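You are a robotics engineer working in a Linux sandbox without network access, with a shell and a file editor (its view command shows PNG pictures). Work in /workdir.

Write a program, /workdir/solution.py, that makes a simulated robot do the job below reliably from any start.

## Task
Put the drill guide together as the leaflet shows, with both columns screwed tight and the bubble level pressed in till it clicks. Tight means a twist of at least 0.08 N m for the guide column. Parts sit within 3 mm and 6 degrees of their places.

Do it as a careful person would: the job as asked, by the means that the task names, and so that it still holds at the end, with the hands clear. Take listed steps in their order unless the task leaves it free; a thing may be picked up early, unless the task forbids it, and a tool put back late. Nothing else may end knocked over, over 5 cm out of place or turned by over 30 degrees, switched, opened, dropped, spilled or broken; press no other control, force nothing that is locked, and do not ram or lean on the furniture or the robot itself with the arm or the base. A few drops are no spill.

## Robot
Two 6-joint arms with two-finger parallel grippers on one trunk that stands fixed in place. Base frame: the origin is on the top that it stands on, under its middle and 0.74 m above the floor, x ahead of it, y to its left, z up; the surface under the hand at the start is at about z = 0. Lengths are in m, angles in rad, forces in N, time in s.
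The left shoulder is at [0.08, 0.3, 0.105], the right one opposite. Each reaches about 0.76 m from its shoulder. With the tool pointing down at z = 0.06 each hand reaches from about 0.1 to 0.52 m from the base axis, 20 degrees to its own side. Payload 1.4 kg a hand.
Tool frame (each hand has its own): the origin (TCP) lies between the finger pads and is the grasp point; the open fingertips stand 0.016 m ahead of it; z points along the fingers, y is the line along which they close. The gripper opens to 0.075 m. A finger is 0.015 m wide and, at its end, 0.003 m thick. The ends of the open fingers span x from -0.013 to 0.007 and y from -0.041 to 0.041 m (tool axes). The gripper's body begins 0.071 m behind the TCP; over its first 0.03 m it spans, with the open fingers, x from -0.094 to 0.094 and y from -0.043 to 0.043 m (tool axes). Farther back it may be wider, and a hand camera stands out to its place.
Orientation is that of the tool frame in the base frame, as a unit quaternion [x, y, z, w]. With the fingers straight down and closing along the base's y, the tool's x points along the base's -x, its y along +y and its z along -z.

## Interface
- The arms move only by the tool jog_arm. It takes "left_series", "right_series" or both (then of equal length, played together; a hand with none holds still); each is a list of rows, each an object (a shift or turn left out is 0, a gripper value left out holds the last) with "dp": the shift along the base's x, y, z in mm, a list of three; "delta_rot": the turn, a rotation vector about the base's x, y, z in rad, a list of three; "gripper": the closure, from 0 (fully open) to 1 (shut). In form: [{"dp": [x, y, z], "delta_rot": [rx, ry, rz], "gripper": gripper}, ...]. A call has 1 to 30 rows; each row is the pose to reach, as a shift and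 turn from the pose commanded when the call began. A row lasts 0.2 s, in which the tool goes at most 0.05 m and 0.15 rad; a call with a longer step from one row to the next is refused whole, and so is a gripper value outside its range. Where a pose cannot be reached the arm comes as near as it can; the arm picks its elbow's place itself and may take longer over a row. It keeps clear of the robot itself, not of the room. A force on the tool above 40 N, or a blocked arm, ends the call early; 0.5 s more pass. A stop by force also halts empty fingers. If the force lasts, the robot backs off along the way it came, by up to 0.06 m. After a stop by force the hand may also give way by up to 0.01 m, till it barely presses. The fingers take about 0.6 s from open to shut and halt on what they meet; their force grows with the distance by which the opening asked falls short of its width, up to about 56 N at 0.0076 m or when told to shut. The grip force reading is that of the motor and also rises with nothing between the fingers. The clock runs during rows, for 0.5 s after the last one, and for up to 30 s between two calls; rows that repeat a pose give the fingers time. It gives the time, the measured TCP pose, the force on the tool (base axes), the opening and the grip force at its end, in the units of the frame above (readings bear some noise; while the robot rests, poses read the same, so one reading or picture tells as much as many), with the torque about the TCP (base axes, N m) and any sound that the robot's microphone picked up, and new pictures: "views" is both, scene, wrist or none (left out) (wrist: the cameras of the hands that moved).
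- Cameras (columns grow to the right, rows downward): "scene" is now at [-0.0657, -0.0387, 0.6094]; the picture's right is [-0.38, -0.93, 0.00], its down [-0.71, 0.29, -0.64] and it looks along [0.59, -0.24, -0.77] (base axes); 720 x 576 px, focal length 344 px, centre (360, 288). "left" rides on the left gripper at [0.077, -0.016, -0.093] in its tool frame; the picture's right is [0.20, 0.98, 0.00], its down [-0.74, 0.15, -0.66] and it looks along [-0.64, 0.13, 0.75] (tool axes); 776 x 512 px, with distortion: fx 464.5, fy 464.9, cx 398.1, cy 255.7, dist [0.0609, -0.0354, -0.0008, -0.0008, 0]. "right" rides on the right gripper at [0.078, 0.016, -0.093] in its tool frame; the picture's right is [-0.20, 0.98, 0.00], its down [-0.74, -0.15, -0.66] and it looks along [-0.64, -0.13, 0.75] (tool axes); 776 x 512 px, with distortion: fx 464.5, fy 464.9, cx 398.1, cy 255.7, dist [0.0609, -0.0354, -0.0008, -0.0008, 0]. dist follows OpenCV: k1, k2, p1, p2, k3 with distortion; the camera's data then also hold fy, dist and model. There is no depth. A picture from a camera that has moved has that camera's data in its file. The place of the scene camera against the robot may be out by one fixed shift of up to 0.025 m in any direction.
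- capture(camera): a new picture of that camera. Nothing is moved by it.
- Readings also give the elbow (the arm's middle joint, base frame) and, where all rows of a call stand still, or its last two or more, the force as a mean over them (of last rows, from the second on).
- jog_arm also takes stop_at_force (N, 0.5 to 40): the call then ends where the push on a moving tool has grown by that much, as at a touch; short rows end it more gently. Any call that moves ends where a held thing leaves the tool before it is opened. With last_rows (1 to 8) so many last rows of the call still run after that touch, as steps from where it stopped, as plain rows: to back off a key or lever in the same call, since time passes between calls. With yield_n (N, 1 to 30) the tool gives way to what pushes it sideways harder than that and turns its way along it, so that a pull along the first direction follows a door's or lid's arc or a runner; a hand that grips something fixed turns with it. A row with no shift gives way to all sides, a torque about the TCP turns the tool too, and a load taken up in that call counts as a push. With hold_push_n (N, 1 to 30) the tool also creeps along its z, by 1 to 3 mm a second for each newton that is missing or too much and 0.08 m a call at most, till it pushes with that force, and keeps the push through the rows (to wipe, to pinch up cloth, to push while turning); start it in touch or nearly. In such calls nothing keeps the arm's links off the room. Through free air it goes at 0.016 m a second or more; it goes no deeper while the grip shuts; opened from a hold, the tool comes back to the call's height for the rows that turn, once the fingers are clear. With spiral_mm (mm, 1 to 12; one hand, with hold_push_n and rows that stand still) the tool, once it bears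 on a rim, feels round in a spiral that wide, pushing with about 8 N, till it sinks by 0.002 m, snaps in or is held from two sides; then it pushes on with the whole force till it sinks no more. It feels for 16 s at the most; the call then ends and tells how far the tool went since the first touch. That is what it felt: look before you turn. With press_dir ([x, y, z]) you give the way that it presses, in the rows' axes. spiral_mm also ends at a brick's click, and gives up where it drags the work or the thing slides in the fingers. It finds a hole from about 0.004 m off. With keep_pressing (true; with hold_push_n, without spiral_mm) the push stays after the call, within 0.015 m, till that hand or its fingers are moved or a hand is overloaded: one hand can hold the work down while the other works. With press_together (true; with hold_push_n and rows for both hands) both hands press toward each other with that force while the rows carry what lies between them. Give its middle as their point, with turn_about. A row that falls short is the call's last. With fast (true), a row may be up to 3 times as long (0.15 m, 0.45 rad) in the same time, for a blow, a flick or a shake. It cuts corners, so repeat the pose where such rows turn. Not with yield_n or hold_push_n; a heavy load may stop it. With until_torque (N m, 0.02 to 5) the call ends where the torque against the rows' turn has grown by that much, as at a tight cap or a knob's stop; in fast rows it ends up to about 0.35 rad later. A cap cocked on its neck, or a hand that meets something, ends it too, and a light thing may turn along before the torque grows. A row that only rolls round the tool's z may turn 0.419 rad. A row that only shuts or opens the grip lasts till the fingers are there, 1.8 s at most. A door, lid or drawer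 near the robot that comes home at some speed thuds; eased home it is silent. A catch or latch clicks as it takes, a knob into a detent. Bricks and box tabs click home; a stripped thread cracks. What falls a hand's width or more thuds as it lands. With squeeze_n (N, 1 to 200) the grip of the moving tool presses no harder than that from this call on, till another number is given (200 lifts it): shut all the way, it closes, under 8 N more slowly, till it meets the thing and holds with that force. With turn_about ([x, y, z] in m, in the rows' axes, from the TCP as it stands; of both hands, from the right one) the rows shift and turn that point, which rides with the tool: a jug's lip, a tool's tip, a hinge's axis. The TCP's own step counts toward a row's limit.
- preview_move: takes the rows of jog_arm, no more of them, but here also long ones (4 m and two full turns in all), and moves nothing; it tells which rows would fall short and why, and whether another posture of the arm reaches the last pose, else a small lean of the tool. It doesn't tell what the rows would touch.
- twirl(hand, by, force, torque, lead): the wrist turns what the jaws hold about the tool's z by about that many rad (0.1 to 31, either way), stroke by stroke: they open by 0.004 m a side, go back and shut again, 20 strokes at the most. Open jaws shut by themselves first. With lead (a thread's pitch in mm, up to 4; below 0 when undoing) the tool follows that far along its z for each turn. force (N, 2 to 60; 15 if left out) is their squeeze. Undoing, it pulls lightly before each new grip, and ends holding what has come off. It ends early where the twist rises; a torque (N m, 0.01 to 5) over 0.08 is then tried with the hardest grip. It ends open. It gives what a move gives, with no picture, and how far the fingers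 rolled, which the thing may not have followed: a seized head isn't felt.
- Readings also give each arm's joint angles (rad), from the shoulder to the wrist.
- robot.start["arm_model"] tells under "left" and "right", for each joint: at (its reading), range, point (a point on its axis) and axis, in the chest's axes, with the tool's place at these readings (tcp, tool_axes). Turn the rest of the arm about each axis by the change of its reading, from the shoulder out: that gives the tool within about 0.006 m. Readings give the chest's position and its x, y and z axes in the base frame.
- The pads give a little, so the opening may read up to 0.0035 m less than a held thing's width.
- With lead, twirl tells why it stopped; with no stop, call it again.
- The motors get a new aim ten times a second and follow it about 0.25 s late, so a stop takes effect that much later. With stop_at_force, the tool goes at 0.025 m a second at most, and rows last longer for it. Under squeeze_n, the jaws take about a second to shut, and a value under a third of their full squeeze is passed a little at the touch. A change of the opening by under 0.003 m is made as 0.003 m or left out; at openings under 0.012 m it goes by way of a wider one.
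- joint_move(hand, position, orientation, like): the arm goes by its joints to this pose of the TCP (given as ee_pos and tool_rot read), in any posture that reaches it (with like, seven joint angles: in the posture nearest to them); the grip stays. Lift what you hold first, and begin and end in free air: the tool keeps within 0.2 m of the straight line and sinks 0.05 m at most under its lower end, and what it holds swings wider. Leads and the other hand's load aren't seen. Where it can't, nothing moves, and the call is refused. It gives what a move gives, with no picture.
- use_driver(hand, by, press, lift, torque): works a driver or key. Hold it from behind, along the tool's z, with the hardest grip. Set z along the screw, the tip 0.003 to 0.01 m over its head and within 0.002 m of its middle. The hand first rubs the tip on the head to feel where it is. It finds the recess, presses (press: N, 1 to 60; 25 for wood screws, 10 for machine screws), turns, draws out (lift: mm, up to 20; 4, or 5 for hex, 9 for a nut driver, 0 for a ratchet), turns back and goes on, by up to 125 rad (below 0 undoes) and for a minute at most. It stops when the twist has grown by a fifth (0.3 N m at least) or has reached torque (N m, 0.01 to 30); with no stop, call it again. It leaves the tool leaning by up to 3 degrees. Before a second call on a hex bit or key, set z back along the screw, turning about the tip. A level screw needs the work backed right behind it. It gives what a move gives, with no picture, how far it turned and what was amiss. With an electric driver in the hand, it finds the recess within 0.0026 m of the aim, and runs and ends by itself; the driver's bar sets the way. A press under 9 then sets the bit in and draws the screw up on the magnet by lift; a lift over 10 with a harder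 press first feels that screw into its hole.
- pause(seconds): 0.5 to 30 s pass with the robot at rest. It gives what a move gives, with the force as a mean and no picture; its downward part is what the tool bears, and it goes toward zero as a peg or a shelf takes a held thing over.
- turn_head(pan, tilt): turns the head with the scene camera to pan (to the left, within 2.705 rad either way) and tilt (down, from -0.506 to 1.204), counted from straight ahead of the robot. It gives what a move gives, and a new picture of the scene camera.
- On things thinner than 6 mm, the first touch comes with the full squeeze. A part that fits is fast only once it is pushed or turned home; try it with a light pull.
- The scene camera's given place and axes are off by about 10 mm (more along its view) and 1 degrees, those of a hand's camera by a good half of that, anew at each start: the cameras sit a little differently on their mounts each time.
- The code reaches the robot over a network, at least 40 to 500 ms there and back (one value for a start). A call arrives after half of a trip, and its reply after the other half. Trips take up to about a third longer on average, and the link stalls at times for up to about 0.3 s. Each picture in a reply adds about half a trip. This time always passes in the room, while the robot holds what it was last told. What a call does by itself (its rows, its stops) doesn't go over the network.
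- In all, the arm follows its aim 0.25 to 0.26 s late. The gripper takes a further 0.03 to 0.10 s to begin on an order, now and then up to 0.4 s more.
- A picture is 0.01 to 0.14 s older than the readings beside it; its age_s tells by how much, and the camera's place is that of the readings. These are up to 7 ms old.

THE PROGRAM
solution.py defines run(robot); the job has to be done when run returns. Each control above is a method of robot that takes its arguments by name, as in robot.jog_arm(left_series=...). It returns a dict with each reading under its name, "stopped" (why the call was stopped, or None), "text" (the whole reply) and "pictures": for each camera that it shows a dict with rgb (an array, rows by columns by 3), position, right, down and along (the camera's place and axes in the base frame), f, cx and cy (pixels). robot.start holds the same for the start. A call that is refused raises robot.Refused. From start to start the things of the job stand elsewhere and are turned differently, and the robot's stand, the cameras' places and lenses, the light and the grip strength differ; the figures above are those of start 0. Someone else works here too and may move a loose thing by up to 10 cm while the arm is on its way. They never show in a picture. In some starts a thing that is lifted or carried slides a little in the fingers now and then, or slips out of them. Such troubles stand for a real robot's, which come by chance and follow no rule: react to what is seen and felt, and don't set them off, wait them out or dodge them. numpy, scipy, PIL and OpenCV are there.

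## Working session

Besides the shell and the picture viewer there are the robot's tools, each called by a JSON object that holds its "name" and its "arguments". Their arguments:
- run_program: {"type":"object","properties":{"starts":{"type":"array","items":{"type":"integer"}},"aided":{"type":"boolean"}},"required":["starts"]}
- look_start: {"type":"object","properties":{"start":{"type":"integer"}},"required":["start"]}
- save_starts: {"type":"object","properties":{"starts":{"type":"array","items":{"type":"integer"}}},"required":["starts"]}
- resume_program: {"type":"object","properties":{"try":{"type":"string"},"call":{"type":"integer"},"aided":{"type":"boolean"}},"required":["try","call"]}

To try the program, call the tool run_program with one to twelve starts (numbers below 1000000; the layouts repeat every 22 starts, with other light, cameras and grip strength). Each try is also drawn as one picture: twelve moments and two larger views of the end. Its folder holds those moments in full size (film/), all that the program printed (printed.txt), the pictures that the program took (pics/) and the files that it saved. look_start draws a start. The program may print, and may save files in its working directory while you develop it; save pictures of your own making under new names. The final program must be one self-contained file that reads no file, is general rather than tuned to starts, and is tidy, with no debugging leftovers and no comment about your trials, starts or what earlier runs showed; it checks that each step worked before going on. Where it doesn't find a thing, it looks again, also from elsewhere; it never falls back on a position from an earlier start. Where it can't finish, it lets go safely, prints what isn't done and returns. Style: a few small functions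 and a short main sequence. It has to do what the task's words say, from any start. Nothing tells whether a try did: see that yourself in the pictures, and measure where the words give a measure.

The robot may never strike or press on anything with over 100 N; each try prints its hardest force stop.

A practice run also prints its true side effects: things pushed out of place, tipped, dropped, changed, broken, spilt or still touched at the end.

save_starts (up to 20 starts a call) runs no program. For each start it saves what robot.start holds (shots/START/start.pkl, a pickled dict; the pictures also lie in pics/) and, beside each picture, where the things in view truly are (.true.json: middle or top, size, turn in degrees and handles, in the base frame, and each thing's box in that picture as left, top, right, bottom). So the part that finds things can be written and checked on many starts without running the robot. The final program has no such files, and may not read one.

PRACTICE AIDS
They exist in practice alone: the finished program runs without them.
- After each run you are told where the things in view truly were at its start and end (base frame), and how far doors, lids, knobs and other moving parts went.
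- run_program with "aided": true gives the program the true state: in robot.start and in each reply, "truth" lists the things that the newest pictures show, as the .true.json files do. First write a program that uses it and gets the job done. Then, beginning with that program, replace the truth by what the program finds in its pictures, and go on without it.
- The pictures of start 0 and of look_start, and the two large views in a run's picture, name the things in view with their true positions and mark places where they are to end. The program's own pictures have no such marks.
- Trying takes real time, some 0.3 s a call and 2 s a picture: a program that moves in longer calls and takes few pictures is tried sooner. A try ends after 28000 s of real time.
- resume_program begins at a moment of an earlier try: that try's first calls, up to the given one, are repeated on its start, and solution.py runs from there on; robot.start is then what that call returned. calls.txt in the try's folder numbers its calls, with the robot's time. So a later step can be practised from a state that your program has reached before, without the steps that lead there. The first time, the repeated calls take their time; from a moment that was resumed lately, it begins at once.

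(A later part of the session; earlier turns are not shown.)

```bash
cd /workdir; cat src/f_cell.py src/g_find.py src/h_grasp.py
```

```text
# ---------------------------------------------------------------- hand and eye together

BERTH = 16 * MM
STAR = np.r_[np.zeros((1, 3)), np.eye(3), -np.eye(3)]

# How far a part may shift along and turn about the tool's axes while it is held fast, and when it has slid.
HELD_FAST = np.r_[np.array([0.4, 0.15, 0.4]) * MM, np.array([0.3, 0.7, 0.3]) * DEG]
SLID = np.r_[np.array([0.6, 0.25, 0.6]) * MM, np.array([0.5, 6, 0.5]) * DEG]


class Cell:
    """The arm and the kit, and what is known of them."""

    def __init__(self, robot):
        self.arm, self.kit = Arm(robot), Kit()
        self.pads = Body("pads", self.arm.tool)
        self.wanted, self.held, self.lost, self.grasp = None, None, None, None
        self.taken_from, self.last_sure, self.misses = None, None, []
        self.dice = np.random.default_rng(0)

    def known(self):
        return [body for body in self.kit.bodies if body is not self.lost]

    def look(self, wide=False, doubts=()):
        """Takes a picture and brings the hand, the base, the wanted part and the doubted ones into line with it."""
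        arm, kit = self.arm, self.kit
        view, known = arm.picture(), self.known()
        scenery = [body for body in known if body is not self.held]
        movable = [body for body in scenery if body in (kit.base, self.wanted) and body.parent is kit.board]
        loose = {body: doubt(1, 2, 1, 0.5) if body.stray else doubt(0, 0.5, 0.7, 0) for body in movable}
        loose[arm.tool] = doubt(0.8, 0.8, 4, 3) if wide else doubt(0.6, 0.6, 2, 2)
        loose.update(doubts)
        if wide:
            view.fit(scenery, {arm.tool: loose[arm.tool]}, WIDE, known)
        view.fit(scenery, loose, FINE, known)
        if not view.shows(scenery, 0.68):
            view.refit(scenery, arm.tool, doubt(1, 1, 4, 4), 8 * MM * STAR, known, 80)
        for body in movable:
            count = 60 if body is kit.base else 20
            if not view.shows([body], 0.55) and view.refit([body], body, doubt(0, 5, 6, 0), STAR[:1], known, count):
                view.fit(scenery, loose, FINE, known)
        arm.learn(sure=view.shows(scenery, 0.68, 120))
        if self.held:
            self.watch(view, wide)
        return view

    def watch(self, view, wide):
        """Finds how the part lies in the fingers now, as it may have turned or slid."""
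        self.pads.local = self.grasp
        view.fit([self.held], {self.pads: HELD_FAST}, FINE, self.kit.bodies)
        if wide and (self.held.name == "column" or not view.shows([self.held], 0.72)):
            spare = carry(self.held.world, self.held.skin())[:, 2].max() - self.pads.world[2, 3]
            drops = np.outer(np.arange(-6 * MM, spare, 2 * MM), -self.arm.tool.world[2, :3])
            if view.refit([self.held], self.pads, SLID, drops, self.kit.bodies, 20, 0.75):
                self.grasp = self.pads.local

    def clasp(self, part, point, across):
        """Ties a part to the hand, with its gripped point midway between the pads and square to them."""
        local = inverse(self.arm.tool.world) @ part.world
        self.grasp = self.pads.local = pose(carry(local, point) * (1, 0, 1))
        square = rotation(np.cross(local[:3, :3] @ across, (0, 1, 0))) @ local[:3, :3]
        self.held, part.parent, part.local = part, self.pads, pose(-square @ point, square)

    def in_hand(self):
        return inverse(self.arm.tool.world) @ self.held.world

    def spheres(self):
        """Spheres that cover the hand and what it holds."""
        spheres = hand_spheres(self.arm.fingers.width)
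        if self.held:
            return np.r_[spheres, np.pad(carry(self.in_hand(), self.held.skin()), ((0, 0), (0, 1)))]
        return spheres

    def near(self, tool, spread):
        """A random pose near the given one, mostly higher and nearer to the arm."""
        upright_load = self.held and self.held.world[2, 2] > 0.9
        lean = 0 if upright_load else self.dice.uniform(-2, 6) * spread
        turn = rotation(self.dice.normal(0, 5 * spread) * UP) @ tool[:3, :3] @ rotation((0, -lean, 0))
        return pose(tool[:3, 3] + self.dice.normal((-0.3, -0.5, 0.6), 1.0) * spread, turn)

    def route(self, goal):
        """A way to the goal that is in reach and gives everything a berth, grown from both ends."""
        spheres, ends = self.spheres(), np.array([self.arm.tool.world, goal])
        gaps = self.kit.clearance(ends, spheres, [self.held])
        if self.arm.leeway([goal]) <= 0.02 or gaps[1] < -3 * MM:
            raise Trouble("a pose is out of reach or leaves the hand no room")

        def free(start, end):
            poses = np.array(line(start, end, 0.008))
            away = np.linalg.norm(poses[:, None, :3, 3] - ends[:, :3, 3], axis=2)
            need = np.minimum(BERTH, (gaps - MM + 0.15 * away).min(1))
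            return (self.kit.clearance(poses, spheres, [self.held]) >= need).all() and self.arm.leeway(poses[::-2]) > 0.02

        trees, sample = ([[ends[0]]], [[ends[1]]]), goal
        for count in range(600):
            ways = [min(tree, key=lambda way: np.dot(apart(way[-1], sample), (1, 0.1))) for tree in trees]
            links = [free(way[-1], sample) for way in ways]
            if all(links):
                way, short = ways[0] + [sample] + ways[1][::-1], [ends[0]]
                while len(way) > 1:
                    way = way[next((k for k in range(len(way) - 1, 1, -1) if free(way[0], way[k])), 1):]
                    short.append(way[0])
                return short[1:]
            for tree, way, link in zip(trees, ways, links):
                tree += [way + [sample]] * int(link)
            start, end = (tree[self.dice.integers(len(tree))][-1] for tree in trees)
            share = self.dice.choice([0, 0.25, 0.5, 0.75, 1])
            centre = self.arm.swing(goal, share) if count % 2 else between(start, end, share)
            sample = self.near(centre, min(0.05, 0.02 + count * MM))
        raise Trouble("no clear way was found")

    def travel(self, goal):
        for waypoint in self.route(goal):
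            if not self.arm.move(waypoint):
                raise Trouble("the arm was stopped on its way")
        return self.look(wide=True)

    def ease(self, tools, opening, ignore):
        """How well a way of the tool suits, from 1 at best to below 0: by reach and by the room round the hand."""
        reach = self.arm.leeway(tools) / 0.25
        if reach < 0:
            return -9
        spheres = hand_spheres(opening)
        tips = spheres[:, 2] > -15 * MM
        fine = np.concatenate([np.linspace(start, end, 4) for start, end in zip(tools, tools[1:])])
        at_tips = self.kit.clearance(fine, spheres[tips], ignore).min() / MM
        behind = self.kit.clearance(tools, spheres[~tips], ignore).min() / MM
        return min(1, reach, behind / 12, (at_tips + 10) / 12, at_tips / 2 + 0.5)


# ---------------------------------------------------------------- finding things

# Tool poses from which the board is first looked at: place, azimuth, lean.
SURVEY = (((0.41, -0.13, 0.12), 80, 10), ((0.35, -0.18, 0.12), 85, 5), ((0.26, -0.20, 0.12), 85, 5))
# Points on and round the board (mm) at which a search looks, each along an azimuth.
SWEEP = ((0, -80, 80), (-190, -60, 80), (190, -70, 60), (190, 70, 60), (0, 100, 80), (-190, 80, 80),
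         (-130, -160, 10), (120, -160, 10), (-290, 0, 100), (300, -20, 20))


def grid(middle, span, step):
    ticks = np.arange(-int(span / step), int(span / step) + 1) * step
    return middle + np.stack(np.meshgrid(ticks, ticks, [0.0]), -1).reshape(-1, 3)


def locate(cell, mover, turns):
    """Finds the base in a new picture and moves the mover, itself or the board, to match."""
    arm, base = cell.arm, cell.kit.base
    view = arm.picture()
    stances = [upright(0, 0, 0, heading(base.world) + turn * DEG) for turn in range(-turns, turns + 1, 4)]
    ahead = carry(arm.tool.world, (-0.04, 0, 0.1))
    found = view.scan(base, stances, grid(np.r_[ahead[:2], BOARD_TOP * MM], 0.2, 5 * MM), 5 * MM)[0][1]
    mover.attach(mover.parent, found @ inverse(base.world) @ mover.world)
    view.fit([base], {arm.tool: doubt(4, 4, 4, 4), mover: doubt(0, 3, 10, 0)}, WIDE + FINE, [])
    arm.learn(sure=False)
    return view.shows([base], 0.5, 60)


def calibrate(arm):
    """Fits the camera's mount to the outline of the fingers; tells whether it fits."""
    shifts = 9 * MM * (np.indices((3, 3, 3)).reshape(3, -1).T - 1)
    return arm.picture().refit([arm.fingers], arm.camera, doubt(0.5, 0.5, 6, 6), shifts, [], 50, 0.8)


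def survey(cell):
    """Finds the camera's mount by the fingers and the board by the base, and looks along the board."""
    arm, board = cell.arm, cell.kit.board
    poses = [pose(place, aim(azimuth * DEG, lean * DEG)) for place, azimuth, lean in SURVEY]
    arm.move(pose((0.40, -0.22, 0.13), aim(60 * DEG, 10 * DEG)))
    for tool in poses:
        arm.move(tool)
        board.local = np.eye(4)
        if calibrate(arm) and locate(cell, board, 12):
            break
    else:
        raise Trouble("the base was not found")
    for tool in poses:
        cell.travel(tool)


def glance(cell, point, azimuth=80):
    """Looks at the point, about along the azimuth, from a free pose that shows it beyond the fingertips."""
    options, camera = [], cell.arm.camera.local[:3, 3]
    for turn in (0, 20, -20, 45, -45, 70, -70):
        for height, lean in ((0.12, 0), (0.13, 10), (0.15, 20), (0.18, 30), (0.22, 40)):
            turned = aim((azimuth + turn) * DEG, lean * DEG)
            sight = turned @ (-0.42, 0, 0.91)
            distance = (point[2] - height - turned[2] @ camera) / sight[2]
            tool = pose(point - distance * sight - turned @ camera, turned)
            ease = min(1, cell.arm.leeway([tool]) / 0.15, cell.kit.clearance([tool], cell.spheres(), [cell.held])[0] / 0.025)
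            if ease > 0.3:
                options.append((ease - abs(turn) / 150 - lean / 100 - 10 * max(0, 0.2 - distance), tool))
    if not options:
        raise Trouble("there is no place to look from")
    view = cell.travel(max(options, key=first)[1])
    view.keep(cell.known())
    return view


def check_base(cell):
    """Makes sure of where the base is, as it or the whole board may have been moved."""
    kit = cell.kit
    for azimuth in (80, 40, 100):
        view = glance(cell, kit.base.middle, azimuth)
        if view.shows([kit.base], 0.55, 40):
            return
        locate(cell, kit.base if view.shows([kit.board], 0.6) else kit.board, 60)
    raise Trouble("the base was not found")


def flipped(part, frame):
    return frame @ pose(part.size[1] * UP, rotation((np.pi, 0, 0)))


def stances(part):
    """The ways in which the part can stand, lie or lean, with its middle over the origin."""
    radius, height = part.size
    if part.name == "carriage":
        return [upright(0, 0, 0, yaw * DEG) for yaw in range(-90, 90, 5)]
    turns = np.arange(0, np.pi * (1 if part.name in ("pin", "spring", "column") else 2), min(0.4, 12 * MM / height))
    frames = [np.eye(4), flipped(part, np.eye(4))]
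    for slope in np.array([0, 1, -1]) * np.arcsin(min(0.7, 45 * MM / height)):
        middle = (radius * np.cos(slope) + height / 2 * abs(np.sin(slope))) * UP
        frames += [pose(middle, lying(turn) @ rotation((0, slope, 0))) @ pose(-height / 2 * UP) for turn in turns]
    return frames


def alike(one, other):
    distance, angle = apart(one, other)
    return distance < 20 * MM and angle < 15 * DEG


def candidates(cell, part, view, middle, span, count):
    """Resting poses round the middle that the view suggests for the part."""
    spots = grid(middle, span, 3 * MM)
    spots = spots[carry(inverse(cell.kit.board.world), spots)[:, 1] < (LEAFLET_FOOT + 15) * MM]
    spots[:, 2] = cell.kit.floor(spots)
    chosen = []
    for _, frame in view.scan(part, stances(part), spots, 3 * MM):
        if len(chosen) < count and not any(alike(frame, other) for other in chosen):
            chosen.append(frame)
    return chosen


def match(cell, part, start, views):
    """Fits the part to the views from a pose; gives how well they bear it out, from 0 to 1, and the pose."""
    pivot = Body("pivot", None, pose(carry(start, part.size[1] / 2 * UP)))
    part.attach(pivot, start)
    views[0].fit([part], {pivot: doubt(8, 6, 6, 6)}, WIDE[2 - len(views):] + FINE, cell.known(), views[1:])
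    part.attach(cell.kit.board)
    counts, shares = np.array([view.tally([part]) for view in views]).T
    contrasts = [view.scan(part, [pose(-part.middle) @ part.world], part.middle[None], 2 * MM) for view in views]
    contrast = np.mean([found[0][0] if found else 0 for found in contrasts])
    skin = carry(part.world, part.skin())
    buried = (cell.kit.floor(skin) - skin[:, 2] > 4 * MM).mean() * (part.world[2, 2] < 0.97)
    return (counts @ shares / (counts.sum() + 10) + contrast) / 2 - buried, part.world


def polish(cell, part, starts, views):
    """The best match from any of the starts, tried also along the part's axis and with its ends swapped."""
    best = max((match(cell, part, start, views) for start in starts), key=first)
    if part.name == "carriage":
        return best
    starts = [best[1] @ pose(share * part.size[1] * UP) for share in (0, 0.08, -0.08, 0.16, -0.16, 0.3, -0.3)]
    best = max((match(cell, part, start, views) for start in starts), key=first)
    ends = []
    for start in (best[1], flipped(part, best[1])):
        score, frame = match(cell, part, start, views)
        ends.append((sum(view.merit([part]) for view in views) + 3 * frame[2, 2], score, frame))
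    return max(ends, key=first)[1:]


def standard(part, frame):
    """The same rest with the axes that the grasps expect: x downward, and of two like ends the handier as the top."""
    if part.name == "carriage":
        return frame @ upright(0, 0, 0, np.pi * (abs(heading(frame) - 0.2) > np.pi / 2))
    if part.name in ("pin", "spring") and frame[:3, 2] @ (0.3, -0.6, 1) < 0:
        frame = flipped(part, frame)
    return frame @ upright(0, 0, 0, np.arctan2(-frame[2, 1], -frame[2, 0]))


def odds(cell, part, found, tried):
    """A match's score, less if it is far from where the part last was for sure or where it was sought in vain."""
    score, frame = found
    distance = np.linalg.norm((carry(frame, part.size[1] / 2 * UP) - cell.last_sure)[:2])
    return score - max(0, distance - 0.1) / 2 - 0.1 * sum(alike(frame, other) for other in tried)


def search(cell, part, guesses, point, azimuth, tried):
    """Looks round the point and, if something there is like the part, at that from two sides; gives its odds and pose."""
    view = glance(cell, point, azimuth)
    matches = [match(cell, part, start, [view]) for start in guesses + candidates(cell, part, view, point, 0.2, 8)]
    found = max(matches, key=lambda option: odds(cell, part, option, cell.misses + 2 * tried))
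    if odds(cell, part, found, []) < 0.4:
        return 0.0, found[1]
    tried.append(found[1])
    part.attach(cell.kit.board, found[1])
    views = [glance(cell, part.middle, side) for side in (20, 90)]
    starts = [start for view in views for start in candidates(cell, part, view, part.middle, 0.04, 4)]
    found = polish(cell, part, [found[1]] + guesses + starts, views)
    return odds(cell, part, found, cell.misses), found[1]


def find(cell, part, guesses):
    """Looks for the part where it was last and then all round the board, till two views bear it out."""
    board, below = cell.kit.board, cell.last_sure * (1, 1, 0) + 0.025 * UP
    points = [(carry(board.world, (x * MM, y * MM, 0.02)), azimuth) for x, y, azimuth in SWEEP]
    points = [(below, 80)] + sorted(points, key=lambda point: np.linalg.norm(point[0] - below))
    best, tried = (0.0, guesses[0]), []
    for point, azimuth in points:
        with suppress(Trouble):
            best = max(best, search(cell, part, guesses, point, azimuth, tried), key=first)
        part.attach(board, standard(part, best[1]))
        if best[0] > 0.62:
            break
    if best[0] < 0.45:
        raise Trouble(f"the {part.name} was not found")
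    cell.lost, part.stray = None, True


# ---------------------------------------------------------------- choosing grasps

# In mm, degrees and N: the point gripped on the part, its place ahead of the tool's origin, the leans of the tool that
# suit, the part's width, the squeeze, the lift that frees it from its packing, where it is gripped when it lies, and
# the azimuths from which the fingers meet its flats.
ALL_ROUND = range(-180, 180, 10)
Grip = namedtuple("Grip", "point depth leans width force lift sides azimuths", defaults=[ALL_ROUND])
GRIPS = {"bushing": Grip((0, 0, 23.5), 9, (5, 12, 20), 25, 30, 25, (24, 20)),
         "pin": Grip((0, 0, 33), 6, (15, 20, 25), 12, 30, 30, (31, 21, 11)),
         "level": Grip((0, 0, 13), 10, (20, 25), 18, 30, 20, (11, 6)),
         "column": Grip((0, 0, 72.5), 15, (22, 26, 30), 16, 35, 25, (65, 45, 85, 105)),
         "spring": Grip((0, 0, 54), 6, (45, 50), 23, 20, 25, (45, 60, 30, 15)),
         "carriage": Grip((-36, 0, 17), 6, (32, 36), 38, 55, 20, (-36, 0, 36), (0,)),
         "spindle": Grip((0, 0, 110), 7, (62, 58, 55), 18, 40, 64, (110, 77), (40,))}

# A place in the base's frame, in mm: where, the height of the part's foot as it enters, as it is let go and at home,
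# and the part's axes there if they matter.
Seat = namedtuple("Seat", "at mouth rest home turn", defaults=[None])
ASIDE = Seat((85, -105), 0, 0, 0, np.eye(3))
FREE_SPOTS = ((-40, -122, 0), (-60, -122, 0), (-42, -30, PLATE_TOP))
HOVER = 18
BACK = np.array([0.65, 0.0, -0.76])


def hold(grip, azimuth, lean):
    """The tool's pose in the frame of the part that it grips."""
    return pose(np.array(grip.point) * MM, aim(azimuth * DEG, lean * DEG)) @ pose((MM, 0, -grip.depth * MM))


def backed(tool, distance):
    """The tool's pose drawn back along its camera's line of sight, always rising a little."""
    return pose(np.maximum(tool[:3, :3] @ BACK, (-1, -1, 0.15)) * distance * MM) @ tool


def raised(tool, distance):
    return pose(distance * MM * UP) @ tool


def opening(part):
    return (GRIPS[part.name].width + (12 if part.stray else 17)) * MM


def seated(cell, seat, height):
    return cell.kit.base.world @ pose(np.array([*seat.at, height]) * MM, np.eye(3) if seat.turn is None else seat.turn)


def unspun(grasp):
    """The turn of a rod about its own axis that makes the fingers point towards its x."""
    return rotation(-np.arctan2(grasp[1, 2], grasp[0, 2]) * UP)


def side_grips(part):
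    """The grips on a part that lies; on a rod the fingertips end just short of its far side."""
    grip = GRIPS[part.name]
    if part.name == "carriage":
        return [grip._replace(point=(along, 0, 17), azimuths=(0, 180)) for along in grip.sides]
    return [grip._replace(point=(0, 0, along), depth=17.5 - grip.width / 2, leans=(55, 52, 58, 62, 68), lift=30,
                          force=grip.force + 15 * (part.name == "column")) for along in grip.sides]


def approaches(cell, part, grip, lean):
    """The ways in to the grip and up again, each with its ease; a stray part is come at from straight above."""
    options, back = [], raised if part.stray else backed
    for azimuth in ALL_ROUND if part.stray and part.name != "carriage" else grip.azimuths:
        tool = part.world @ hold(grip, azimuth, lean)
        if tool[2, 2] < -0.4 and abs(tool[2, 1]) < 0.55:
            way = [back(tool, 45), back(tool, 22), tool, raised(tool, grip.lift)]
            turn = np.arctan2(-tool[0, 1], tool[1, 1]) / DEG
            odd = abs(turn - 75) / (1500 if part.stray else 500) + abs(tool[2, 1]) / 2
            options.append((cell.ease(way, opening(part), [part]) - odd, way))
    return options


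def best_turn(cell, part, grasp, seat):
    """How well the grasp suits at the seat, and the seat turned so that the hand has most room."""
    axis = seated(cell, seat, 100)[None, :3, 3]
    around = [body for body in cell.kit.bodies if body is part or body.name == "column" and body.distance(axis) < 0]
    options = []
    for azimuth in range(-30, 121, 10) if seat.turn is None else [75]:
        turned = seat._replace(turn=rotation(azimuth * DEG * UP) @ unspun(grasp)) if seat.turn is None else seat
        above, down = (seated(cell, turned, height) @ grasp for height in (seat.mouth + HOVER, seat.rest))
        ease = cell.ease([above, down, backed(down, 25), backed(down, 50)], opening(part), around)
        options.append((ease - abs(azimuth - 75) / 200, turned))
    return max(options, key=first)


def best_rest(cell, part, grasp):
    """How well the grasp suits for putting the part on a free spot, best upright or else lying the handy way, and that seat."""
    if part.name == "carriage":
        return max((best_turn(cell, part, grasp, ASIDE._replace(turn=rotation(turn * UP))) for turn in (0, np.pi)), key=first)
    radius, height = np.array(part.size) / MM
    balance, skin = max(height / 2, GRIPS[part.name].sides[0]), np.pad(part.skin(), ((0, 0), (0, 1)))
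    rests = [(lying(turn * DEG), radius, 0.3 + abs(turn + 65) / 100) for turn in range(-245, 115, 15)]
    rests += [(rotation(turn * DEG * UP), 0, abs(turn - 75) / 400) for turn in range(-180, 180, 15) if part.name != "spindle"]
    options = []
    for x, y, floor in FREE_SPOTS[:2 + (height < 30)]:
        for turn, rise, cost in rests:
            seat = Seat(np.array([x, y]) - balance * turn[:2, 2], *[floor + rise] * 3, turn @ unspun(grasp))
            down = seated(cell, seat, seat.rest) @ grasp
            if down[2, 2] < -0.4 and cell.kit.clearance([seated(cell, seat, seat.rest + 4)], skin, [part])[0] > 3 * MM:
                ease = cell.ease([raised(down, HOVER), down, backed(down, 25), backed(down, 50)], opening(part), [part])
                options.append((min(3 * ease, 1) - cost - 3 * (ease < -0.2), seat))
    return max(options, key=first, default=(-9, None))


def choose(cell, part, options, least):
    """The easiest option that the robot can take, varied after misses: its grip, and its way in as poses in the part's frame."""
    variety = 0.1 * len(cell.misses)
    for ease, grip, way in sorted(options, key=lambda option: cell.dice.normal(-option[0], variety)):
        if ease > least and cell.arm.clears_body(way):
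            return grip, inverse(part.world) @ way[:3]
    return None


def best_grasp(cell, part, seat):
    """The grip and way in that suit best both where the part is and at its seat, if there are any."""
    options, long = [], part.size[1] > 50 * MM
    for order, grip in enumerate([GRIPS[part.name]] + side_grips(part) * int(part.stray and long)):
        for rank, lean in enumerate(grip.leans):
            ways = [(ease, way) for ease, way in approaches(cell, part, grip, lean) if ease > -0.3]
            there = best_turn(cell, part, hold(grip, 0, lean), seat)[0] if ways else 0
            options += [(min(here, there) + 0.2 * here - 0.05 * order - 0.08 * rank, grip, way) for here, way in ways]
    return choose(cell, part, options, 0 if part.stray and part.name != "carriage" else -0.3)


def best_pinch(cell, part):
    """The grip and way in that suit best for moving the part to a free spot."""
    options = []
    for order, grip in enumerate(side_grips(part)):
        for lean in np.outer((1, -1), (10, 25, 40, 47, 55, 70, 90, 110, 125, 145)).ravel():
            here, way = max(approaches(cell, part, grip, lean), key=first, default=(-9, None))
            if here > -0.9:
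                there = best_rest(cell, part, inverse(part.world) @ way[2])[0]
                options.append((min(2 * here, 1) + there - 0.1 * order - abs(abs(lean) - 90) / 500, grip, way))
    choice = choose(cell, part, options, -2.5)
    if not choice:
        raise Trouble(f"the hand has no room at the {part.name}")
    return choice
```

```bash
cd /workdir; cat src/i_steps.py src/z_main.py; echo ------; cat b.sh; echo -----; cat dev/x1.py; echo ------; cat dev/x2.py; echo -----; cat dev/x5.py dev/x6.py; cat dev/s.sh dev/fake.py
```

```text
# ---------------------------------------------------------------- taking and fitting parts

NUDGES = ((0, 0), (0, 0), (0, 1.3), (0, -1.3), (1.3, 0), (-1.3, 0), (0, 2.5), (0, -2.5))
THREAD_TURNS, PITCH = 4, 1.5


def holds(cell, part):
    return abs(cell.arm.fingers.width / MM - GRIPS[part.name].width) < 4


def check_hold(cell, part):
    if not holds(cell, part):
        raise Trouble(f"the {part.name} is not in the hand")


def check_sight(view, part, share):
    if not view.shows([part], share):
        raise Trouble(f"the {part.name} is not where it should be")


def placing(cell, seat, height):
    """The tool's pose that puts the held part at that height on the seat's axis."""
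    return seated(cell, seat, height) @ inverse(cell.in_hand())


def foot(cell, part):
    """Where the part's foot is in the base's frame, in mm."""
    return carry(inverse(cell.kit.base.world), part.world[:3, 3]) / MM


def pick(cell, part, grip, way):
    """Closes in on the part by sight, grips it and lifts it free."""
    arm, share = cell.arm, 0.25 if part.stray else 0.4
    cell.wanted = part
    arm.open(opening(part))
    check_sight(cell.travel(part.world @ way[0]), part, share)
    for step in way[1:]:
        arm.move(part.world @ step, stride=0.012, stop_at_force=25)
        if apart(arm.tool.world, part.world @ step)[0] > 5 * MM:
            raise Trouble(f"the hand was held up on its way to the {part.name}")
        check_sight(cell.look(), part, share)
    arm.grip(grip.force)
    check_hold(cell, part)
    cell.look(doubts={part: doubt(1, 1, 1, 0.3)})
    cell.taken_from, cell.misses = part.world, []
    cell.clasp(part, np.array(grip.point) * MM, way[-1][:3, 1])
    arm.shift(grip.lift * MM * UP, stride=0.012)
    check_hold(cell, part)


def lift(cell, part, height):
    """Raises the part straight up till it is free, and on to that height as far as there is reach and room."""
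    arm, rise = cell.arm, 0
    while cell.kit.tangled(part, raised(part.world, rise - 6)):
        rise += 5
    while rise < height - foot(cell, part)[2]:
        higher = [raised(arm.tool.world, rise + 10)]
        if arm.leeway(higher) < 0.12 or cell.kit.clearance(higher, cell.spheres(), [part])[0] < 3 * MM:
            break
        rise += 10
    if not arm.shift(rise * MM * UP, stride=0.012):
        raise Trouble(f"the {part.name} did not come up")
    check_hold(cell, part)
    cell.look(wide=True)


def centre(cell, part, seat, height):
    """Brings the part's foot over the seat at that height."""
    for share in (1, 0.7, 0.7, 0.7, 0.7, 0.7):
        cell.arm.move(between(cell.arm.tool.world, placing(cell, seat, height), share), stride=0.008)
        check_hold(cell, part)
        cell.look()
        if np.linalg.norm(foot(cell, part)[:2] - seat.at) < 0.6:
            return


def lower(cell, part, seat):
    """Lowers the part till it is down or held up; gives how far the hand trails its command, in mm."""
    height, lag = foot(cell, part)[2], 0
    while height > seat.rest + 0.7 and lag < 6:
        step = 8 - lag if height > seat.mouth - 4 else 20
        target = max(height - step, seat.rest - 1.5)
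        free = cell.arm.move(placing(cell, seat, target), stride=0.004, stop_at_force=12)
        check_hold(cell, part)
        cell.look()
        height = foot(cell, part)[2]
        lag = max(0, lag + height - target) if free else 6
    return lag


def gauge(cell, column, seat):
    """Stands the column on the plate beside its stud, which tells how far below the fingers its foot is."""
    beside = seat._replace(at=np.add(seat.at, (0, -18)), mouth=0, rest=0)
    centre(cell, column, beside, foot(cell, column)[2])
    lag = lower(cell, column, beside)
    slide = (foot(cell, column)[2] - PLATE_TOP) * MM
    cell.grasp = cell.pads.local = pose(-slide * cell.arm.tool.world[2, :3]) @ cell.pads.local
    cell.arm.shift((lag + 18) * MM * UP, stride=0.006)
    cell.look()


def carry_over(cell, part, seat):
    """Carries the part to above the seat; gives the seat, turned to suit the grasp."""
    hover = seat.mouth + HOVER + 10 * (part.name == "column")
    if np.linalg.norm(foot(cell, part)[:2] - seat.at) < 4 and part.world[2, 2] > 0.99:
        return best_turn(cell, part, inverse(cell.in_hand()), seat)[1]
    lift(cell, part, hover)
    seat = best_turn(cell, part, inverse(cell.in_hand()), seat)[1]
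    if part.name == "spindle" and seat.mouth > 100:
        before = [backed(placing(cell, seat, seat.mouth - 40), distance) for distance in (110, 90, 70, 50)]
        cell.travel(max(before, key=lambda tool: min(cell.arm.leeway([tool]), 0.1)))
    view = cell.travel(placing(cell, seat, hover))
    if view.tally([cell.kit.base])[0] > 40 and not view.shows([cell.kit.base], 0.4):
        check_base(cell)
        cell.travel(placing(cell, seat, hover))
    return seat


def insert(cell, part, seat):
    """Lowers the part into its seat; where it catches, it is lifted and tried a little to one side."""
    height, entered = seat.mouth, 0
    for count, nudge in enumerate(NUDGES):
        nudged = seat._replace(at=np.add(seat.at, nudge))
        centre(cell, part, nudged, height + 3)
        lag = lower(cell, part, nudged)
        height = foot(cell, part)[2]
        entered += height < seat.mouth - 8
        if height < seat.rest + 2 or entered > 2:
            return True
        cell.arm.shift((lag + (10 if entered else HOVER)) * MM * UP, stride=0.006)
        cell.look(wide=not entered)
        if part.name == "column" and count == 0:
            gauge(cell, part, seat)
        height = height if entered else max(seat.mouth, min(height, foot(cell, part)[2] - HOVER))
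    return False


def withdraw(cell, part, loose):
    """Backs the open hand away and looks at the part."""
    for distance in (25, 25):
        cell.arm.move(backed(cell.arm.tool.world, distance), stride=0.012)
        view = cell.look(doubts={part: loose})
    return view


def let_go(cell, part, parent, frame, loose):
    cell.arm.open(opening(part))
    part.attach(parent, frame)
    cell.held, cell.last_sure = None, part.middle
    return withdraw(cell, part, loose)


def leave_seated(cell, part, seat):
    """Lets go of the part and makes sure that it is seen to be at home."""
    view = let_go(cell, part, cell.kit.base, seated(cell, seat, seat.home), doubt(0.3, 0.3, 0.1, 0.5))
    plain = part.name in ("bushing", "pin", "column")
    if not plain and not view.shows([part], 0.8):
        higher = np.outer(np.arange(4, seat.mouth - seat.home + 4, 4), MM * UP)
        view.refit([part], part, doubt(1, 0.3, 0.3, 2), higher, cell.known(), 20)
    check_sight(view, part, 0.8 if plain else 0.55)
    if not at_home(cell, part, seat):
        raise Trouble(f"the {part.name} is not all the way down")


def put_down(cell, part):
    """Puts the held part on a free spot."""
    ease, seat = best_rest(cell, part, inverse(cell.in_hand()))
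    if ease < -7:
        raise Trouble(f"there is no room to put the {part.name} down")
    seat = carry_over(cell, part, seat)
    centre(cell, part, seat, seat.rest + 6)
    lower(cell, part, seat)
    part.stray = True
    check_sight(let_go(cell, part, cell.kit.board, standard(part, part.world), doubt(3, 2, 2, 1)), part, 0.5)


def at_home(cell, part, seat):
    return part.world[2, 2] > np.cos(5 * DEG) and np.abs(foot(cell, part) - (*seat.at, seat.home)).max() < 2.5


def recover(cell, part, seat):
    """Gets back to a known state, in which the part is seen in the hand or has been found again."""
    if cell.held and holds(cell, part):
        cell.look(wide=True)
        return
    if cell.held:
        cell.last_sure = part.middle
    elif part.stray:
        cell.misses.append(part.world)
    last, cell.held, cell.lost = part.world, None, part
    part.attach(cell.kit.board)
    cell.arm.open(opening(part))
    ways = [[back(cell.arm.tool.world, distance) for distance in (15, 40)] for back in (backed, raised)]
    ease, way = max(((cell.ease(way, opening(part), [part]), way) for way in ways), key=first)
    if ease > -1:
        cell.arm.move(way[-1], stride=0.012)
    fallen = pose(cell.kit.floor(last[None, :3, 3])[0] * UP + last[:3, 3] * (1, 1, 0), last[:3, :3])
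    part.attach(cell.kit.board, fallen)
    cell.arm.open(0.06)
    find(cell, part, [fallen, last, cell.taken_from, seated(cell, seat, seat.home)])
    if not cell.look().shows([cell.kit.base], 0.55):
        check_base(cell)


def attempt(cell, part, seat):
    """Takes the part to its seat or, if it lies awkwardly or won't go in, lays it out anew; tells whether it is seated."""
    if not cell.held:
        if at_home(cell, part, seat):
            part.attach(cell.kit.base, seated(cell, seat, seat.home))
            return True
        choice = best_grasp(cell, part, seat)
        pick(cell, part, *(choice or best_pinch(cell, part)))
        if not choice:
            put_down(cell, part)
            return False
    turned = carry_over(cell, part, seat)
    if not insert(cell, part, turned):
        put_down(cell, part)
        return False
    leave_seated(cell, part, turned)
    return True


def bring(cell, part, seat):
    """Puts the part in its seat; if it gets lost on the way it is looked for and taken again."""
    cell.taken_from, cell.last_sure, cell.misses = part.world, part.middle, []
    troubled, lost = False, 0
    for _ in range(14):
        try:
            if troubled:
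                recover(cell, part, seat)
            troubled = False
            if attempt(cell, part, seat):
                return
        except Trouble:
            troubled, lost = True, lost + (cell.lost is part)
            if lost == 2:
                raise
    raise Trouble(f"the {part.name} could not be put in its place")


def set_aside(cell, carriage):
    """Moves the carriage to where the hand can take it once the columns stand."""
    bring(cell, carriage, ASIDE)
    carriage.attach(cell.kit.board)


def fit_level(cell, level):
    """Stands the level in its recess and presses it with the shut fingertips till it clicks."""
    arm, seat = cell.arm, Seat(RECESS, PLATE_TOP, 28, 25.5)
    bring(cell, level, seat)

    def above(height):
        return pose(seated(cell, seat, seat.home + 15.4 + height)[:3, 3], aim(75 * DEG, 0)) @ pose((0, 0, -15.5 * MM))

    arm.open(0.003)
    cell.travel(above(17))
    for _ in range(3):
        arm.move(above(6), stride=0.008)
        cell.look()
        arm.move(above(2), stride=0.008)
        for _ in range(10):
            if arm.clicks or not arm.jog([{"dp": [0, 0, -3]}] * 2):
                break
        arm.move(above(22))
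        if arm.clicks:
            level.attach(cell.kit.base, seated(cell, seat, 24.4))
            return
    raise Trouble("the level did not click")


def gripping(column, azimuth):
    return pose(column.world[:3, 3]) @ hold(GRIPS["column"], azimuth, 28)


def stroke(cell, column, force, sweep, **options):
    """Swings the open hand back round the column, grips and turns it clockwise; gives the turn made in degrees."""
    arm = cell.arm

    def azimuth():
        return np.arctan2(*arm.tool.world[1::-1, 2]) / DEG

    def swing(end):
        return [gripping(column, step) for step in np.linspace(azimuth(), end, 2 + int(abs(end - azimuth()) / 6.5))[1:]]

    arm.move(*swing(80))
    cell.look()
    arm.move(gripping(column, 80), stride=0.008)
    arm.grip(force)
    check_hold(cell, column)
    arm.move(*swing(80 - sweep), **options)
    turned = 80 - azimuth()
    arm.open(0.03)
    return turned


def fit_column(cell, column, at):
    """Runs the column down its stud with a light grip, then tightens it till the twist stops it twice running."""
    bring(cell, column, Seat(at, STUD_TOP, 36, 36))
    cell.travel(backed(gripping(column, 80), 40))
    for _ in range(4 * THREAD_TURNS):
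        stroke(cell, column, 15, 90)
        column.local = column.local @ pose(-PITCH / 4 * MM * UP)
    stops = 0
    for _ in range(24):
        stops = stops + 1 if stroke(cell, column, 38, 45, until_torque=0.14) < 20 else 0
        if stops == 2:
            break
    view = withdraw(cell, column, doubt(0, 0, 0, 1))
    if stops < 2 or not view.shows([column], 0.5) or foot(cell, column)[2] > PLATE_TOP + 3:
        raise Trouble("the column is not tight")


# ---------------------------------------------------------------- the job

def steps(cell):
    """The leaflet's steps in order, each with its name, its function and that function's arguments."""
    parts = cell.kit.parts
    (bushing,), (level,), (carriage,), (spindle,) = (parts[name] for name in ("bushing", "level", "carriage", "spindle"))
    return [("finding the kit", survey),
            ("bushing", bring, bushing, Seat((0, 0), PLATE_TOP, 17.5, 15)),
            *[("fence pin", bring, pin, Seat(at, PLATE_TOP, 16, 16)) for pin, at in zip(parts["pin"], PIN_HOLES)],
            ("bubble level", fit_level, level),
            ("setting the carriage aside", set_aside, carriage),
            *[("column", fit_column, column, at) for column, at in zip(parts["column"], STUDS)],
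            *[("spring", bring, spring, Seat(at, 180, 42, PLATE_TOP)) for spring, at in zip(parts["spring"], STUDS)],
            ("carriage", bring, carriage, Seat((0, 0), 180, 100, 100, np.eye(3))),
            ("spindle", bring, spindle, Seat((0, 0), 124, 33, 33))]


def retire(cell):
    """Puts down whatever the hand holds and takes the hand clear of the work."""
    if cell.held and holds(cell, cell.held):
        try:
            put_down(cell, cell.held)
        except Trouble:
            if cell.held:
                lower(cell, cell.held, Seat(foot(cell, cell.held)[:2], 0, 0, 0, cell.held.world[:3, :3]))
    cell.held = None
    cell.arm.open(0.05)
    cell.travel(pose((0.33, -0.26, 0.15), aim(50 * DEG, 25 * DEG)))


def run(robot):
    cell = Cell(robot)
    left = steps(cell)
    try:
        while left:
            _, step, *arguments = left[0]
            step(cell, *arguments)
            left.pop(0)
    except (Trouble, robot.Refused) as trouble:
        print(f"Stopped because {trouble}. Not done:", ", ".join(step[0] for step in left))
    try:
        retire(cell)
    except (Trouble, robot.Refused) as trouble:
        print(f"The hand could not be taken clear because {trouble}.")
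------
#!/bin/bash
# dev build: b.sh dev/xN.py
cd /workdir && cat src/[a-y]_*.py dev/dbg.py dev/x1.py "$@" > solution.py && python -m py_compile solution.py
-----
TAG=['']; CELL=[None]
_look=Cell.look
def look(s,wide=False,doubts=(),tag=''):
    CELL[0]=s; b=state(s.arm,s.kit); g=s.grasp; v=_look(s,wide,doubts); record(v,s.arm,s.kit,tag or TAG[0],b)
    if s.held: say('     held',np.round(foot(s,s.held),1),'t',tilt(s.held.world),'SLID' if g is not s.grasp else '',tr(s.arm.robot,s.held.name))
    for p in doubts:
        if p is not s.held: say('     ',p.name,fmt(inverse(s.kit.base.world)@p.world),tr(s.arm.robot,p.name))
    return v
Cell.look=look
_refit=View.refit
def refit(v,b,m,*a):
    l=m.local; h=v.tally(b); r=_refit(v,b,m,*a)
    if r: say('     REFIT',m.name,np.round(change(l,m.local)/doubt(1,1,1,1),1),np.round(h,2),np.round(v.tally(b),2))
    return r
View.refit=refit
def tr(robot,*names):
    t=getattr(robot,'truth',None) or []
    if isinstance(t,dict): t=t.get('things',[])
    return ' | '.join(f"{x['name'][-8:]} {np.round(np.array(x['centre'])*1000,1)} y{x['yaw']} t{x.get('tilt')}" for x in t if any(' '+n in x['name'] for n in names))
def tilt(T): return round(np.arccos(np.clip(T[2,2],-1,1))/DEG)
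def axis(p,T): return f"mid{np.round(carry(T,p.size[1]/2*UP)*1000)} t{tilt(T)} dir{round(np.arctan2(T[1,2],T[0,2])/DEG) if p.name!='carriage' else round(heading(T)/DEG)}"
def _wrap(name):
    f=globals()[name]
    def g(*a,**k):
        t=time.process_time(); quiet=name in('best_grasp','best_pinch','best_turn','best_rest','polish')
        if not quiet: say('==',name,*[x.name if isinstance(x,Body) else np.round(x.at) for x in a[1:3] if isinstance(x,(Body,Seat))]); TAG[0]=name
        try: r=f(*a,**k)
        except Trouble as e:
            if not hasattr(e,'told'): say('   !!',name,e); e.told=1
            raise
        if name in('best_grasp','best_pinch'):
            if r is None: say('   >',name,'none')
            else: T=a[1].world@r[1][2]; say('   >',name,'at',r[0].point[2],'az',round(np.arctan2(-T[0,1],T[1,1])/DEG),'lean',round(np.arccos(-r[1][2][2,2])/DEG),'tool tilt',180-tilt(T),'cpu',round(time.process_time()-t,1))
        if name=='best_turn' and TAG[0] in('lift','carry_over'): say('      yaw',np.round(r[0],2),np.round(heading(pose(turn=r[1].turn))/DEG))
        if name=='best_rest' and TAG[0]=='put_down' and r[1]: say('   > rest',np.round(r[0],2),axis(a[1],seated(a[0],r[1],r[1].rest)))
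        if name=='polish': say('   > polish',np.round(r[0],2),axis(a[1],r[1]))
        if name=='find': say('   > found',axis(a[1],a[1].world),'TRUE',tr(a[0].arm.robot,a[1].name),'cpu',round(time.process_time()-t))
        return r
    globals()[name]=g
for _n in ('pick','lift','carry_over','insert','gauge','let_go','leave_seated','fit_level','fit_column','best_grasp','best_pinch','best_rest','best_turn','find','polish','put_down','recover','check_base','retire'): _wrap(_n)
_route=Cell.route
def route(s,goal):
    t=time.process_time(); r=_route(s,goal); say('   route',[np.round(p[:3,3]*1000) for p in r],'cpu',round(time.process_time()-t,1)); return r
Cell.route=route
def restore(robot,no,run,pic):
    now=robot.start; st=pickle.load(open(f'/workdir/shots/{no}/start.pkl','rb')); robot.start=st
    c=Cell(robot); CELL[0]=c; e=[e for e in pickle.load(open(f'/workdir/runs/{run}/log.pkl','rb')) if e['n']<=pic][-1]
    al=c.kit.all+[c.arm.tool,c.arm.camera,c.pads]
    for b,(n,par,loc) in zip(al,e['after']):
        b.parent=al[par] if par is not None else None; b.local=loc
        if b.parent is c.pads: c.held=b
    c.grasp=c.pads.local.copy(); [setattr(c.kit.all[k],'stray',True) for k in e.get('strays',[])]; c.arm.linkage.__dict__.update(e['linkage'])
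    c.arm.take(now); NPIC[0]=pic
    return c
------
import traceback
SHARE=[0.0]; ONLY=[None]; RNG=[None]; DONE=set(); KEEP_ON=[False]
_carry=carry_over
def carry_over(c,part,seat):
    "practice fault: open the fingers on the way, once a step"
    key=(part,tuple(seat.at)); a=c.arm; rng=RNG[0]
    if TAG[0]=='pick' and key not in DONE and not part.stray:
        DONE.add(key)
        if rng.random()<SHARE[0] and (ONLY[0] is None or part.name in ONLY[0]):
            lift(c,part,min(seat.mouth+HOVER,rng.uniform(40,130)))
            if rng.random()<0.3: p=line(a.tool.world,pose(15*MM*UP)@a.tool.world,0.008)
            else:
                s=best_turn(c,part,inverse(c.in_hand()),seat)[1]
                p=line(a.tool.world,c.route(placing(c,s,s.mouth+HOVER))[0],0.025)[:int(rng.integers(1,4))]
            rows=a.rows(a.read,a.follow(p)[0]); rows=rows+[dict(rows[-1]) for _ in range(3)]; k=max(0,len(p)-2)
            rows[k]['gripper']=1-(GRIPS[part.name].width+14)/75; rows[k+2]['gripper']=1.0
            a.jog(rows); a.jog([{'gripper':1.0}]*3); say('   > DROP',axis(part,part.world),'w',round(a.fingers.width*1000,1))
            check_hold(c,part); raise Trouble('stopped')
    return _carry(c,part,seat)
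def job(c,left):
    for name,step,*args in left:
        say('#### step',name)
        try: step(c,*args)
        except Trouble as t:
            say('TROUBLE',t); print(name,':',t)
            if not KEEP_ON[0] or name in ('column','carriage','spring'): break
            try: retire(c)
            except Trouble as t: say('TROUBLE',t); break
            if c.lost: c.kit.bodies.remove(c.lost); c.lost=None
    try: retire(c)
    except Trouble as t: say('TROUBLE',t); print(t)
def start(robot): c=Cell(Spy(robot)); CELL[0]=c; return c,steps(c)
def run(robot):
    t0=time.time(); RNG[0]=np.random.default_rng(int(robot.start['pictures']['right']['rgb'].sum()))
    try: job(*start(robot))
    except Exception: say(traceback.format_exc()); print(traceback.format_exc()[-600:])
    finally: finish(); print('real',round(time.time()-t0),'cpu',round(time.process_time()),'pics',NPIC[0])
-----
SHARE[0]=1.0; KEEP_ON[0]=True
def start(robot): c=Cell(Spy(robot)); CELL[0]=c; return c,steps(c)[:6]
SHARE[0]=0.5; KEEP_ON[0]=True; ONLY[0]=('column','spring','carriage','spindle')
#!/bin/bash
# short trace: s.sh run
grep -nE '^####|^== (recover|put_down|gauge|find|check_base|retire)|   >|!!|TROUBLE|>> .*(left the tool|thud|force)|SLID|Traceback' runs/$1/trace.txt | cut -c1-${2:-200}
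# a cell without a robot, in the state of a logged picture
exec(open('/workdir/dev/env.py').read())
class Fake:
    class Refused(Exception): pass
    def __init__(s,no): s.start=load_start(no%22)
    def preview_move(s,**k): return {'text':''}
def fake(r,n,which='after'):
    e=[e for e in pickle.load(open(run_dir(r)+'/log.pkl','rb')) if e['n']<=n][-1]
    c=Cell(Fake(int(run_dir(r).split('start')[-1]))); al=c.kit.all+[c.arm.tool,c.arm.camera,c.pads]
    for b,(nm,par,loc) in zip(al,e[which]):
        b.parent=al[par] if par is not None else None; b.local=loc
        if b.parent is c.pads: c.held=b
    c.grasp=c.pads.local; c.arm.read,c.arm.angles=e['read'],e['q']; c.arm.fingers.adjust(e['w'])
    if 'linkage' in e: c.arm.linkage.__dict__.update(e['linkage']); c.kit.bodies=[c.kit.all[k] for k in e['known']] if 'strays' not in e else c.kit.bodies; c.lost=([b for k,b in enumerate(c.kit.all) if k not in e['known']]+[None])[0]; [setattr(c.kit.all[k],'stray',True) for k in e.get('strays',[])]
    c.arm.learn(False)
    fs=pics_of(r); c.arm.picture=lambda: View(load_pic(fs[n]),c.arm.camera,c.arm.fingers)
    return c,e
```

```bash
cd /workdir; cat dev/env.py dev/dbg.py; ls runs | tail -12; python -m pyflakes --version 2>/dev/null; dev/s.sh $(ls runs | grep ^026 | head -2 | tail -1) | head -40
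```

```text
import glob,pickle,numpy as np,sys
exec(''.join(open(f).read() for f in sorted(glob.glob('/workdir/src/[a-z]_*.py')) if not f.endswith('z_main.py')))
np.set_printoptions(linewidth=220,suppress=True,precision=2)
def load_start(n): return pickle.load(open(f'/workdir/shots/{n}/start.pkl','rb'))
import json,os,copy
sys.path.insert(0,'/workdir/dev'); from mont import mont
exec(open('/workdir/dev/dbg.py').read())
def run_dir(r): return sorted(glob.glob(f'/workdir/runs/{r}*'),key=len)[0]
def pics_of(r): return sorted(glob.glob(run_dir(r)+'/pics/*_right.json'),key=lambda f:int(os.path.basename(f).split('_')[0]))
def load_pic(f):
    p=json.load(open(f)); p['rgb']=cv2.imread(f[:-5]+'.png')[:,:,::-1].copy(); return p
def replay(r,n,which='after',f=None):
    "kit, tool, view for logged picture n of run r"
    e=[e for e in pickle.load(open(run_dir(r)+'/log.pkl','rb')) if e['n']==n][-1]
    kit=Kit(); tool=Body('tool'); cam=Body('camera',tool); fing=Fingers('fingers',tool); fing.adjust(e['w'])
    al=kit.bodies+[tool,cam,Body('pads',tool)]
    for b,(nm,par,loc) in zip(al,e[which]): b.parent=al[par] if par is not None else None; b.local=loc
    fs=pics_of(r); first=min(x['n'] for x in pickle.load(open(run_dir(r)+'/log.pkl','rb')))
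    return kit,tool,View(load_pic(fs[n if first<4 else n-first+(len(fs)>0 and fs[0].endswith('000_right.json'))]),cam,fing),e
def crop(view,bodies,others,P,size=140,z=4,plain=False):
    im=overlay(view,[] if plain else bodies,others,z); u=(view.project(carry(inverse(view.camera.world),P))+.5)*z
    u=np.array([im.shape[1],im.shape[0]])-u; h=size*z//2
    return cv2.getRectSubPix(im,(2*h,2*h),tuple(map(float,u)))

# ======================= dev harness =======================
import pickle, os, time, sys
np.set_printoptions(linewidth=220,suppress=True,precision=2)
_kit=Kit.__init__
def _k(s): _kit(s); s.all=list(s.bodies)
Kit.__init__=_k
LOG=[]; NPIC=[0]; OUT=[]
def say(*a):
    OUT.append(' '.join(str(x) for x in a))
def overlay(view,bodies,others=None,z=1):
    im=(255*(view.rgb[:,:,::-1].clip(0,255)/255.)**0.7).astype(np.uint8)
    if z!=1: im=cv2.resize(im,None,fx=z,fy=z,interpolation=cv2.INTER_CUBIC)
    for b in bodies:
        rows=view.outline(b,[o for o in (others or bodies) if o.blocks])
        if not len(rows): continue
        px,n,_=view.pixels(b,rows); f,_,w=view.match(b,rows,2); e=np.abs(((f-px)*n).sum(1))
        for u,ok in zip(px,(e<1.2)&(w>.1)): cv2.circle(im,tuple(np.int32(np.round(((u+.5)*z-.5)*16))),14,(0,255,0) if ok else (0,0,255),-1,cv2.LINE_AA,4)
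    return im[::-1,::-1].copy()
def fmt(T): return f"{np.round(T[:3,3]*1000,1)} r{np.round(rotvec(T[:3,:3])/DEG,1)}"
class Spy:
    def __init__(s,robot): s._r=robot; s.start=robot.start; s.Refused=robot.Refused; s.n=0
    def __getattr__(s,name):
        f=getattr(s._r,name)
        def call(**kw):
            r=f(**kw); s.n+=1
            if name=='capture': NPIC[0]+=1; s.truth=r.get('truth'); return r
            if 'right_ee_pos' not in r: say(f'  [{s.n}] {name}',r['text']); return r
            extra=[l for l in r['text'].split('\n') if not l.startswith(('left_','right_','chest','head','time_s','right joints','stops so'))]
            rows=kw.get('right_series'); d=''
            if rows: d=f"n{len(rows)} dp{np.round(rows[-1].get('dp',[0,0,0]),1)} dr{np.round(np.array(rows[-1].get('delta_rot',[0,0,0]))/DEG,1)}"+(f" g{rows[-1]['gripper']:.2f}" if 'gripper' in rows[-1] else '')
            o={k:(np.round(v,3) if not isinstance(v,str) else v) for k,v in kw.items() if k!='right_series'}
            say(f"  [{s.n}] t{r['time_s']:.0f} {name if name!='jog_arm' else ''}{d} {' '.join(f'{k}={v}' for k,v in o.items())} -> {np.round(np.array(r['right_ee_pos'])*1000,1)} F{np.array(r['right_wrist_force'])} M{np.array(r['right_moment'])} w{r['right_width']*1000:.1f} gf{r['right_finger_force']}",*(['>>']+extra if extra else []))
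            return r
        return call
def record(view,arm,kit,tag,before=None):
    bodies=kit.bodies
    im=overlay(view,CELL[0].known()+[arm.fingers]); cv2.putText(im,f'{NPIC[0]} {tag}',(5,25),0,0.7,(0,255,255),2)
    cv2.imwrite(f'v{NPIC[0]:03d}.jpg',im,[cv2.IMWRITE_JPEG_QUALITY,85])
    LOG.append(dict(n=NPIC[0],tag=tag,before=before,after=state(arm,kit),read=arm.read,q=arm.angles,w=arm.fingers.width,linkage=dict(arm.linkage.__dict__),known=[kit.all.index(b) for b in CELL[0].known()],strays=[k for k,b in enumerate(kit.all) if b.stray],call=arm.robot.n,truth=getattr(arm.robot,'truth',None)))
    say(f"  pic{NPIC[0]} {tag} tcp{np.round(arm.tool.world[:3,3]*1000,1)} off{np.round(change(arm.read,arm.tool.world)[:3]*1000,1)} fix{np.round(change([x for x in before if x[0]=='tool'][0][2],arm.tool.world)[:3]*1000,1)} "+' '.join(f"{b.name[:4]}{c}/{h:.2f}" for b,(c,h) in view.support.items() if c>=10))
def state(arm,kit):
    al=kit.all+[arm.tool,arm.camera,CELL[0].pads]
    return [(b.name,al.index(b.parent) if b.parent else None,b.local.copy()) for b in al]
def finish():
    open('trace.txt','w').write('\n'.join(OUT)+'\n'); pickle.dump(LOG,open('log.pkl','wb'))
025_start25
025_start3
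025_start4
025_start5
026_start25
026_start26
026_start27
026_start28
026_start29
026_start30
026_start31
026_start32
1:#### step finding the kit
15:#### step bushing
17:   > best_grasp at 23.5 az 77 lean 12 tool tilt 12 cpu 1.3
79:#### step fence pin
81:   > best_grasp at 33 az 77 lean 15 tool tilt 15 cpu 2.0
129:#### step fence pin
131:   > best_grasp at 33 az 77 lean 15 tool tilt 15 cpu 1.9
192:#### step bubble level
195:   > best_grasp at 13 az 67 lean 20 tool tilt 20 cpu 1.2
219:     held [ -0.2 -32.6  46.3] t 3 SLID le level [ 401. -155.   66.] y-1.0 t1
252:#### step setting the carriage aside
254:   > best_grasp at 17 az -3 lean 32 tool tilt 32 cpu 0.1
277:   > DROP mid[ 548. -209.   55.] t0 dir1 w 0.0
278:== recover carriage [  85 -105]
282:== find carriage
283:   !! find a pose is out of reach
284:TROUBLE a pose is out of reach
285:== retire
290:#### step column
293:   > best_grasp at 72.5 az 77 lean 22 tool tilt 22 cpu 1.6
314:   > DROP mid[256. -79. 168.] t1 dir-124 w 0.0
315:== recover column [48  0]
319:== find column
330:   > polish 0.26 mid[288.  14.  37.] t78 dir-159
338:   !! find a pose is out of reach
339:TROUBLE a pose is out of reach
340:== retire
```

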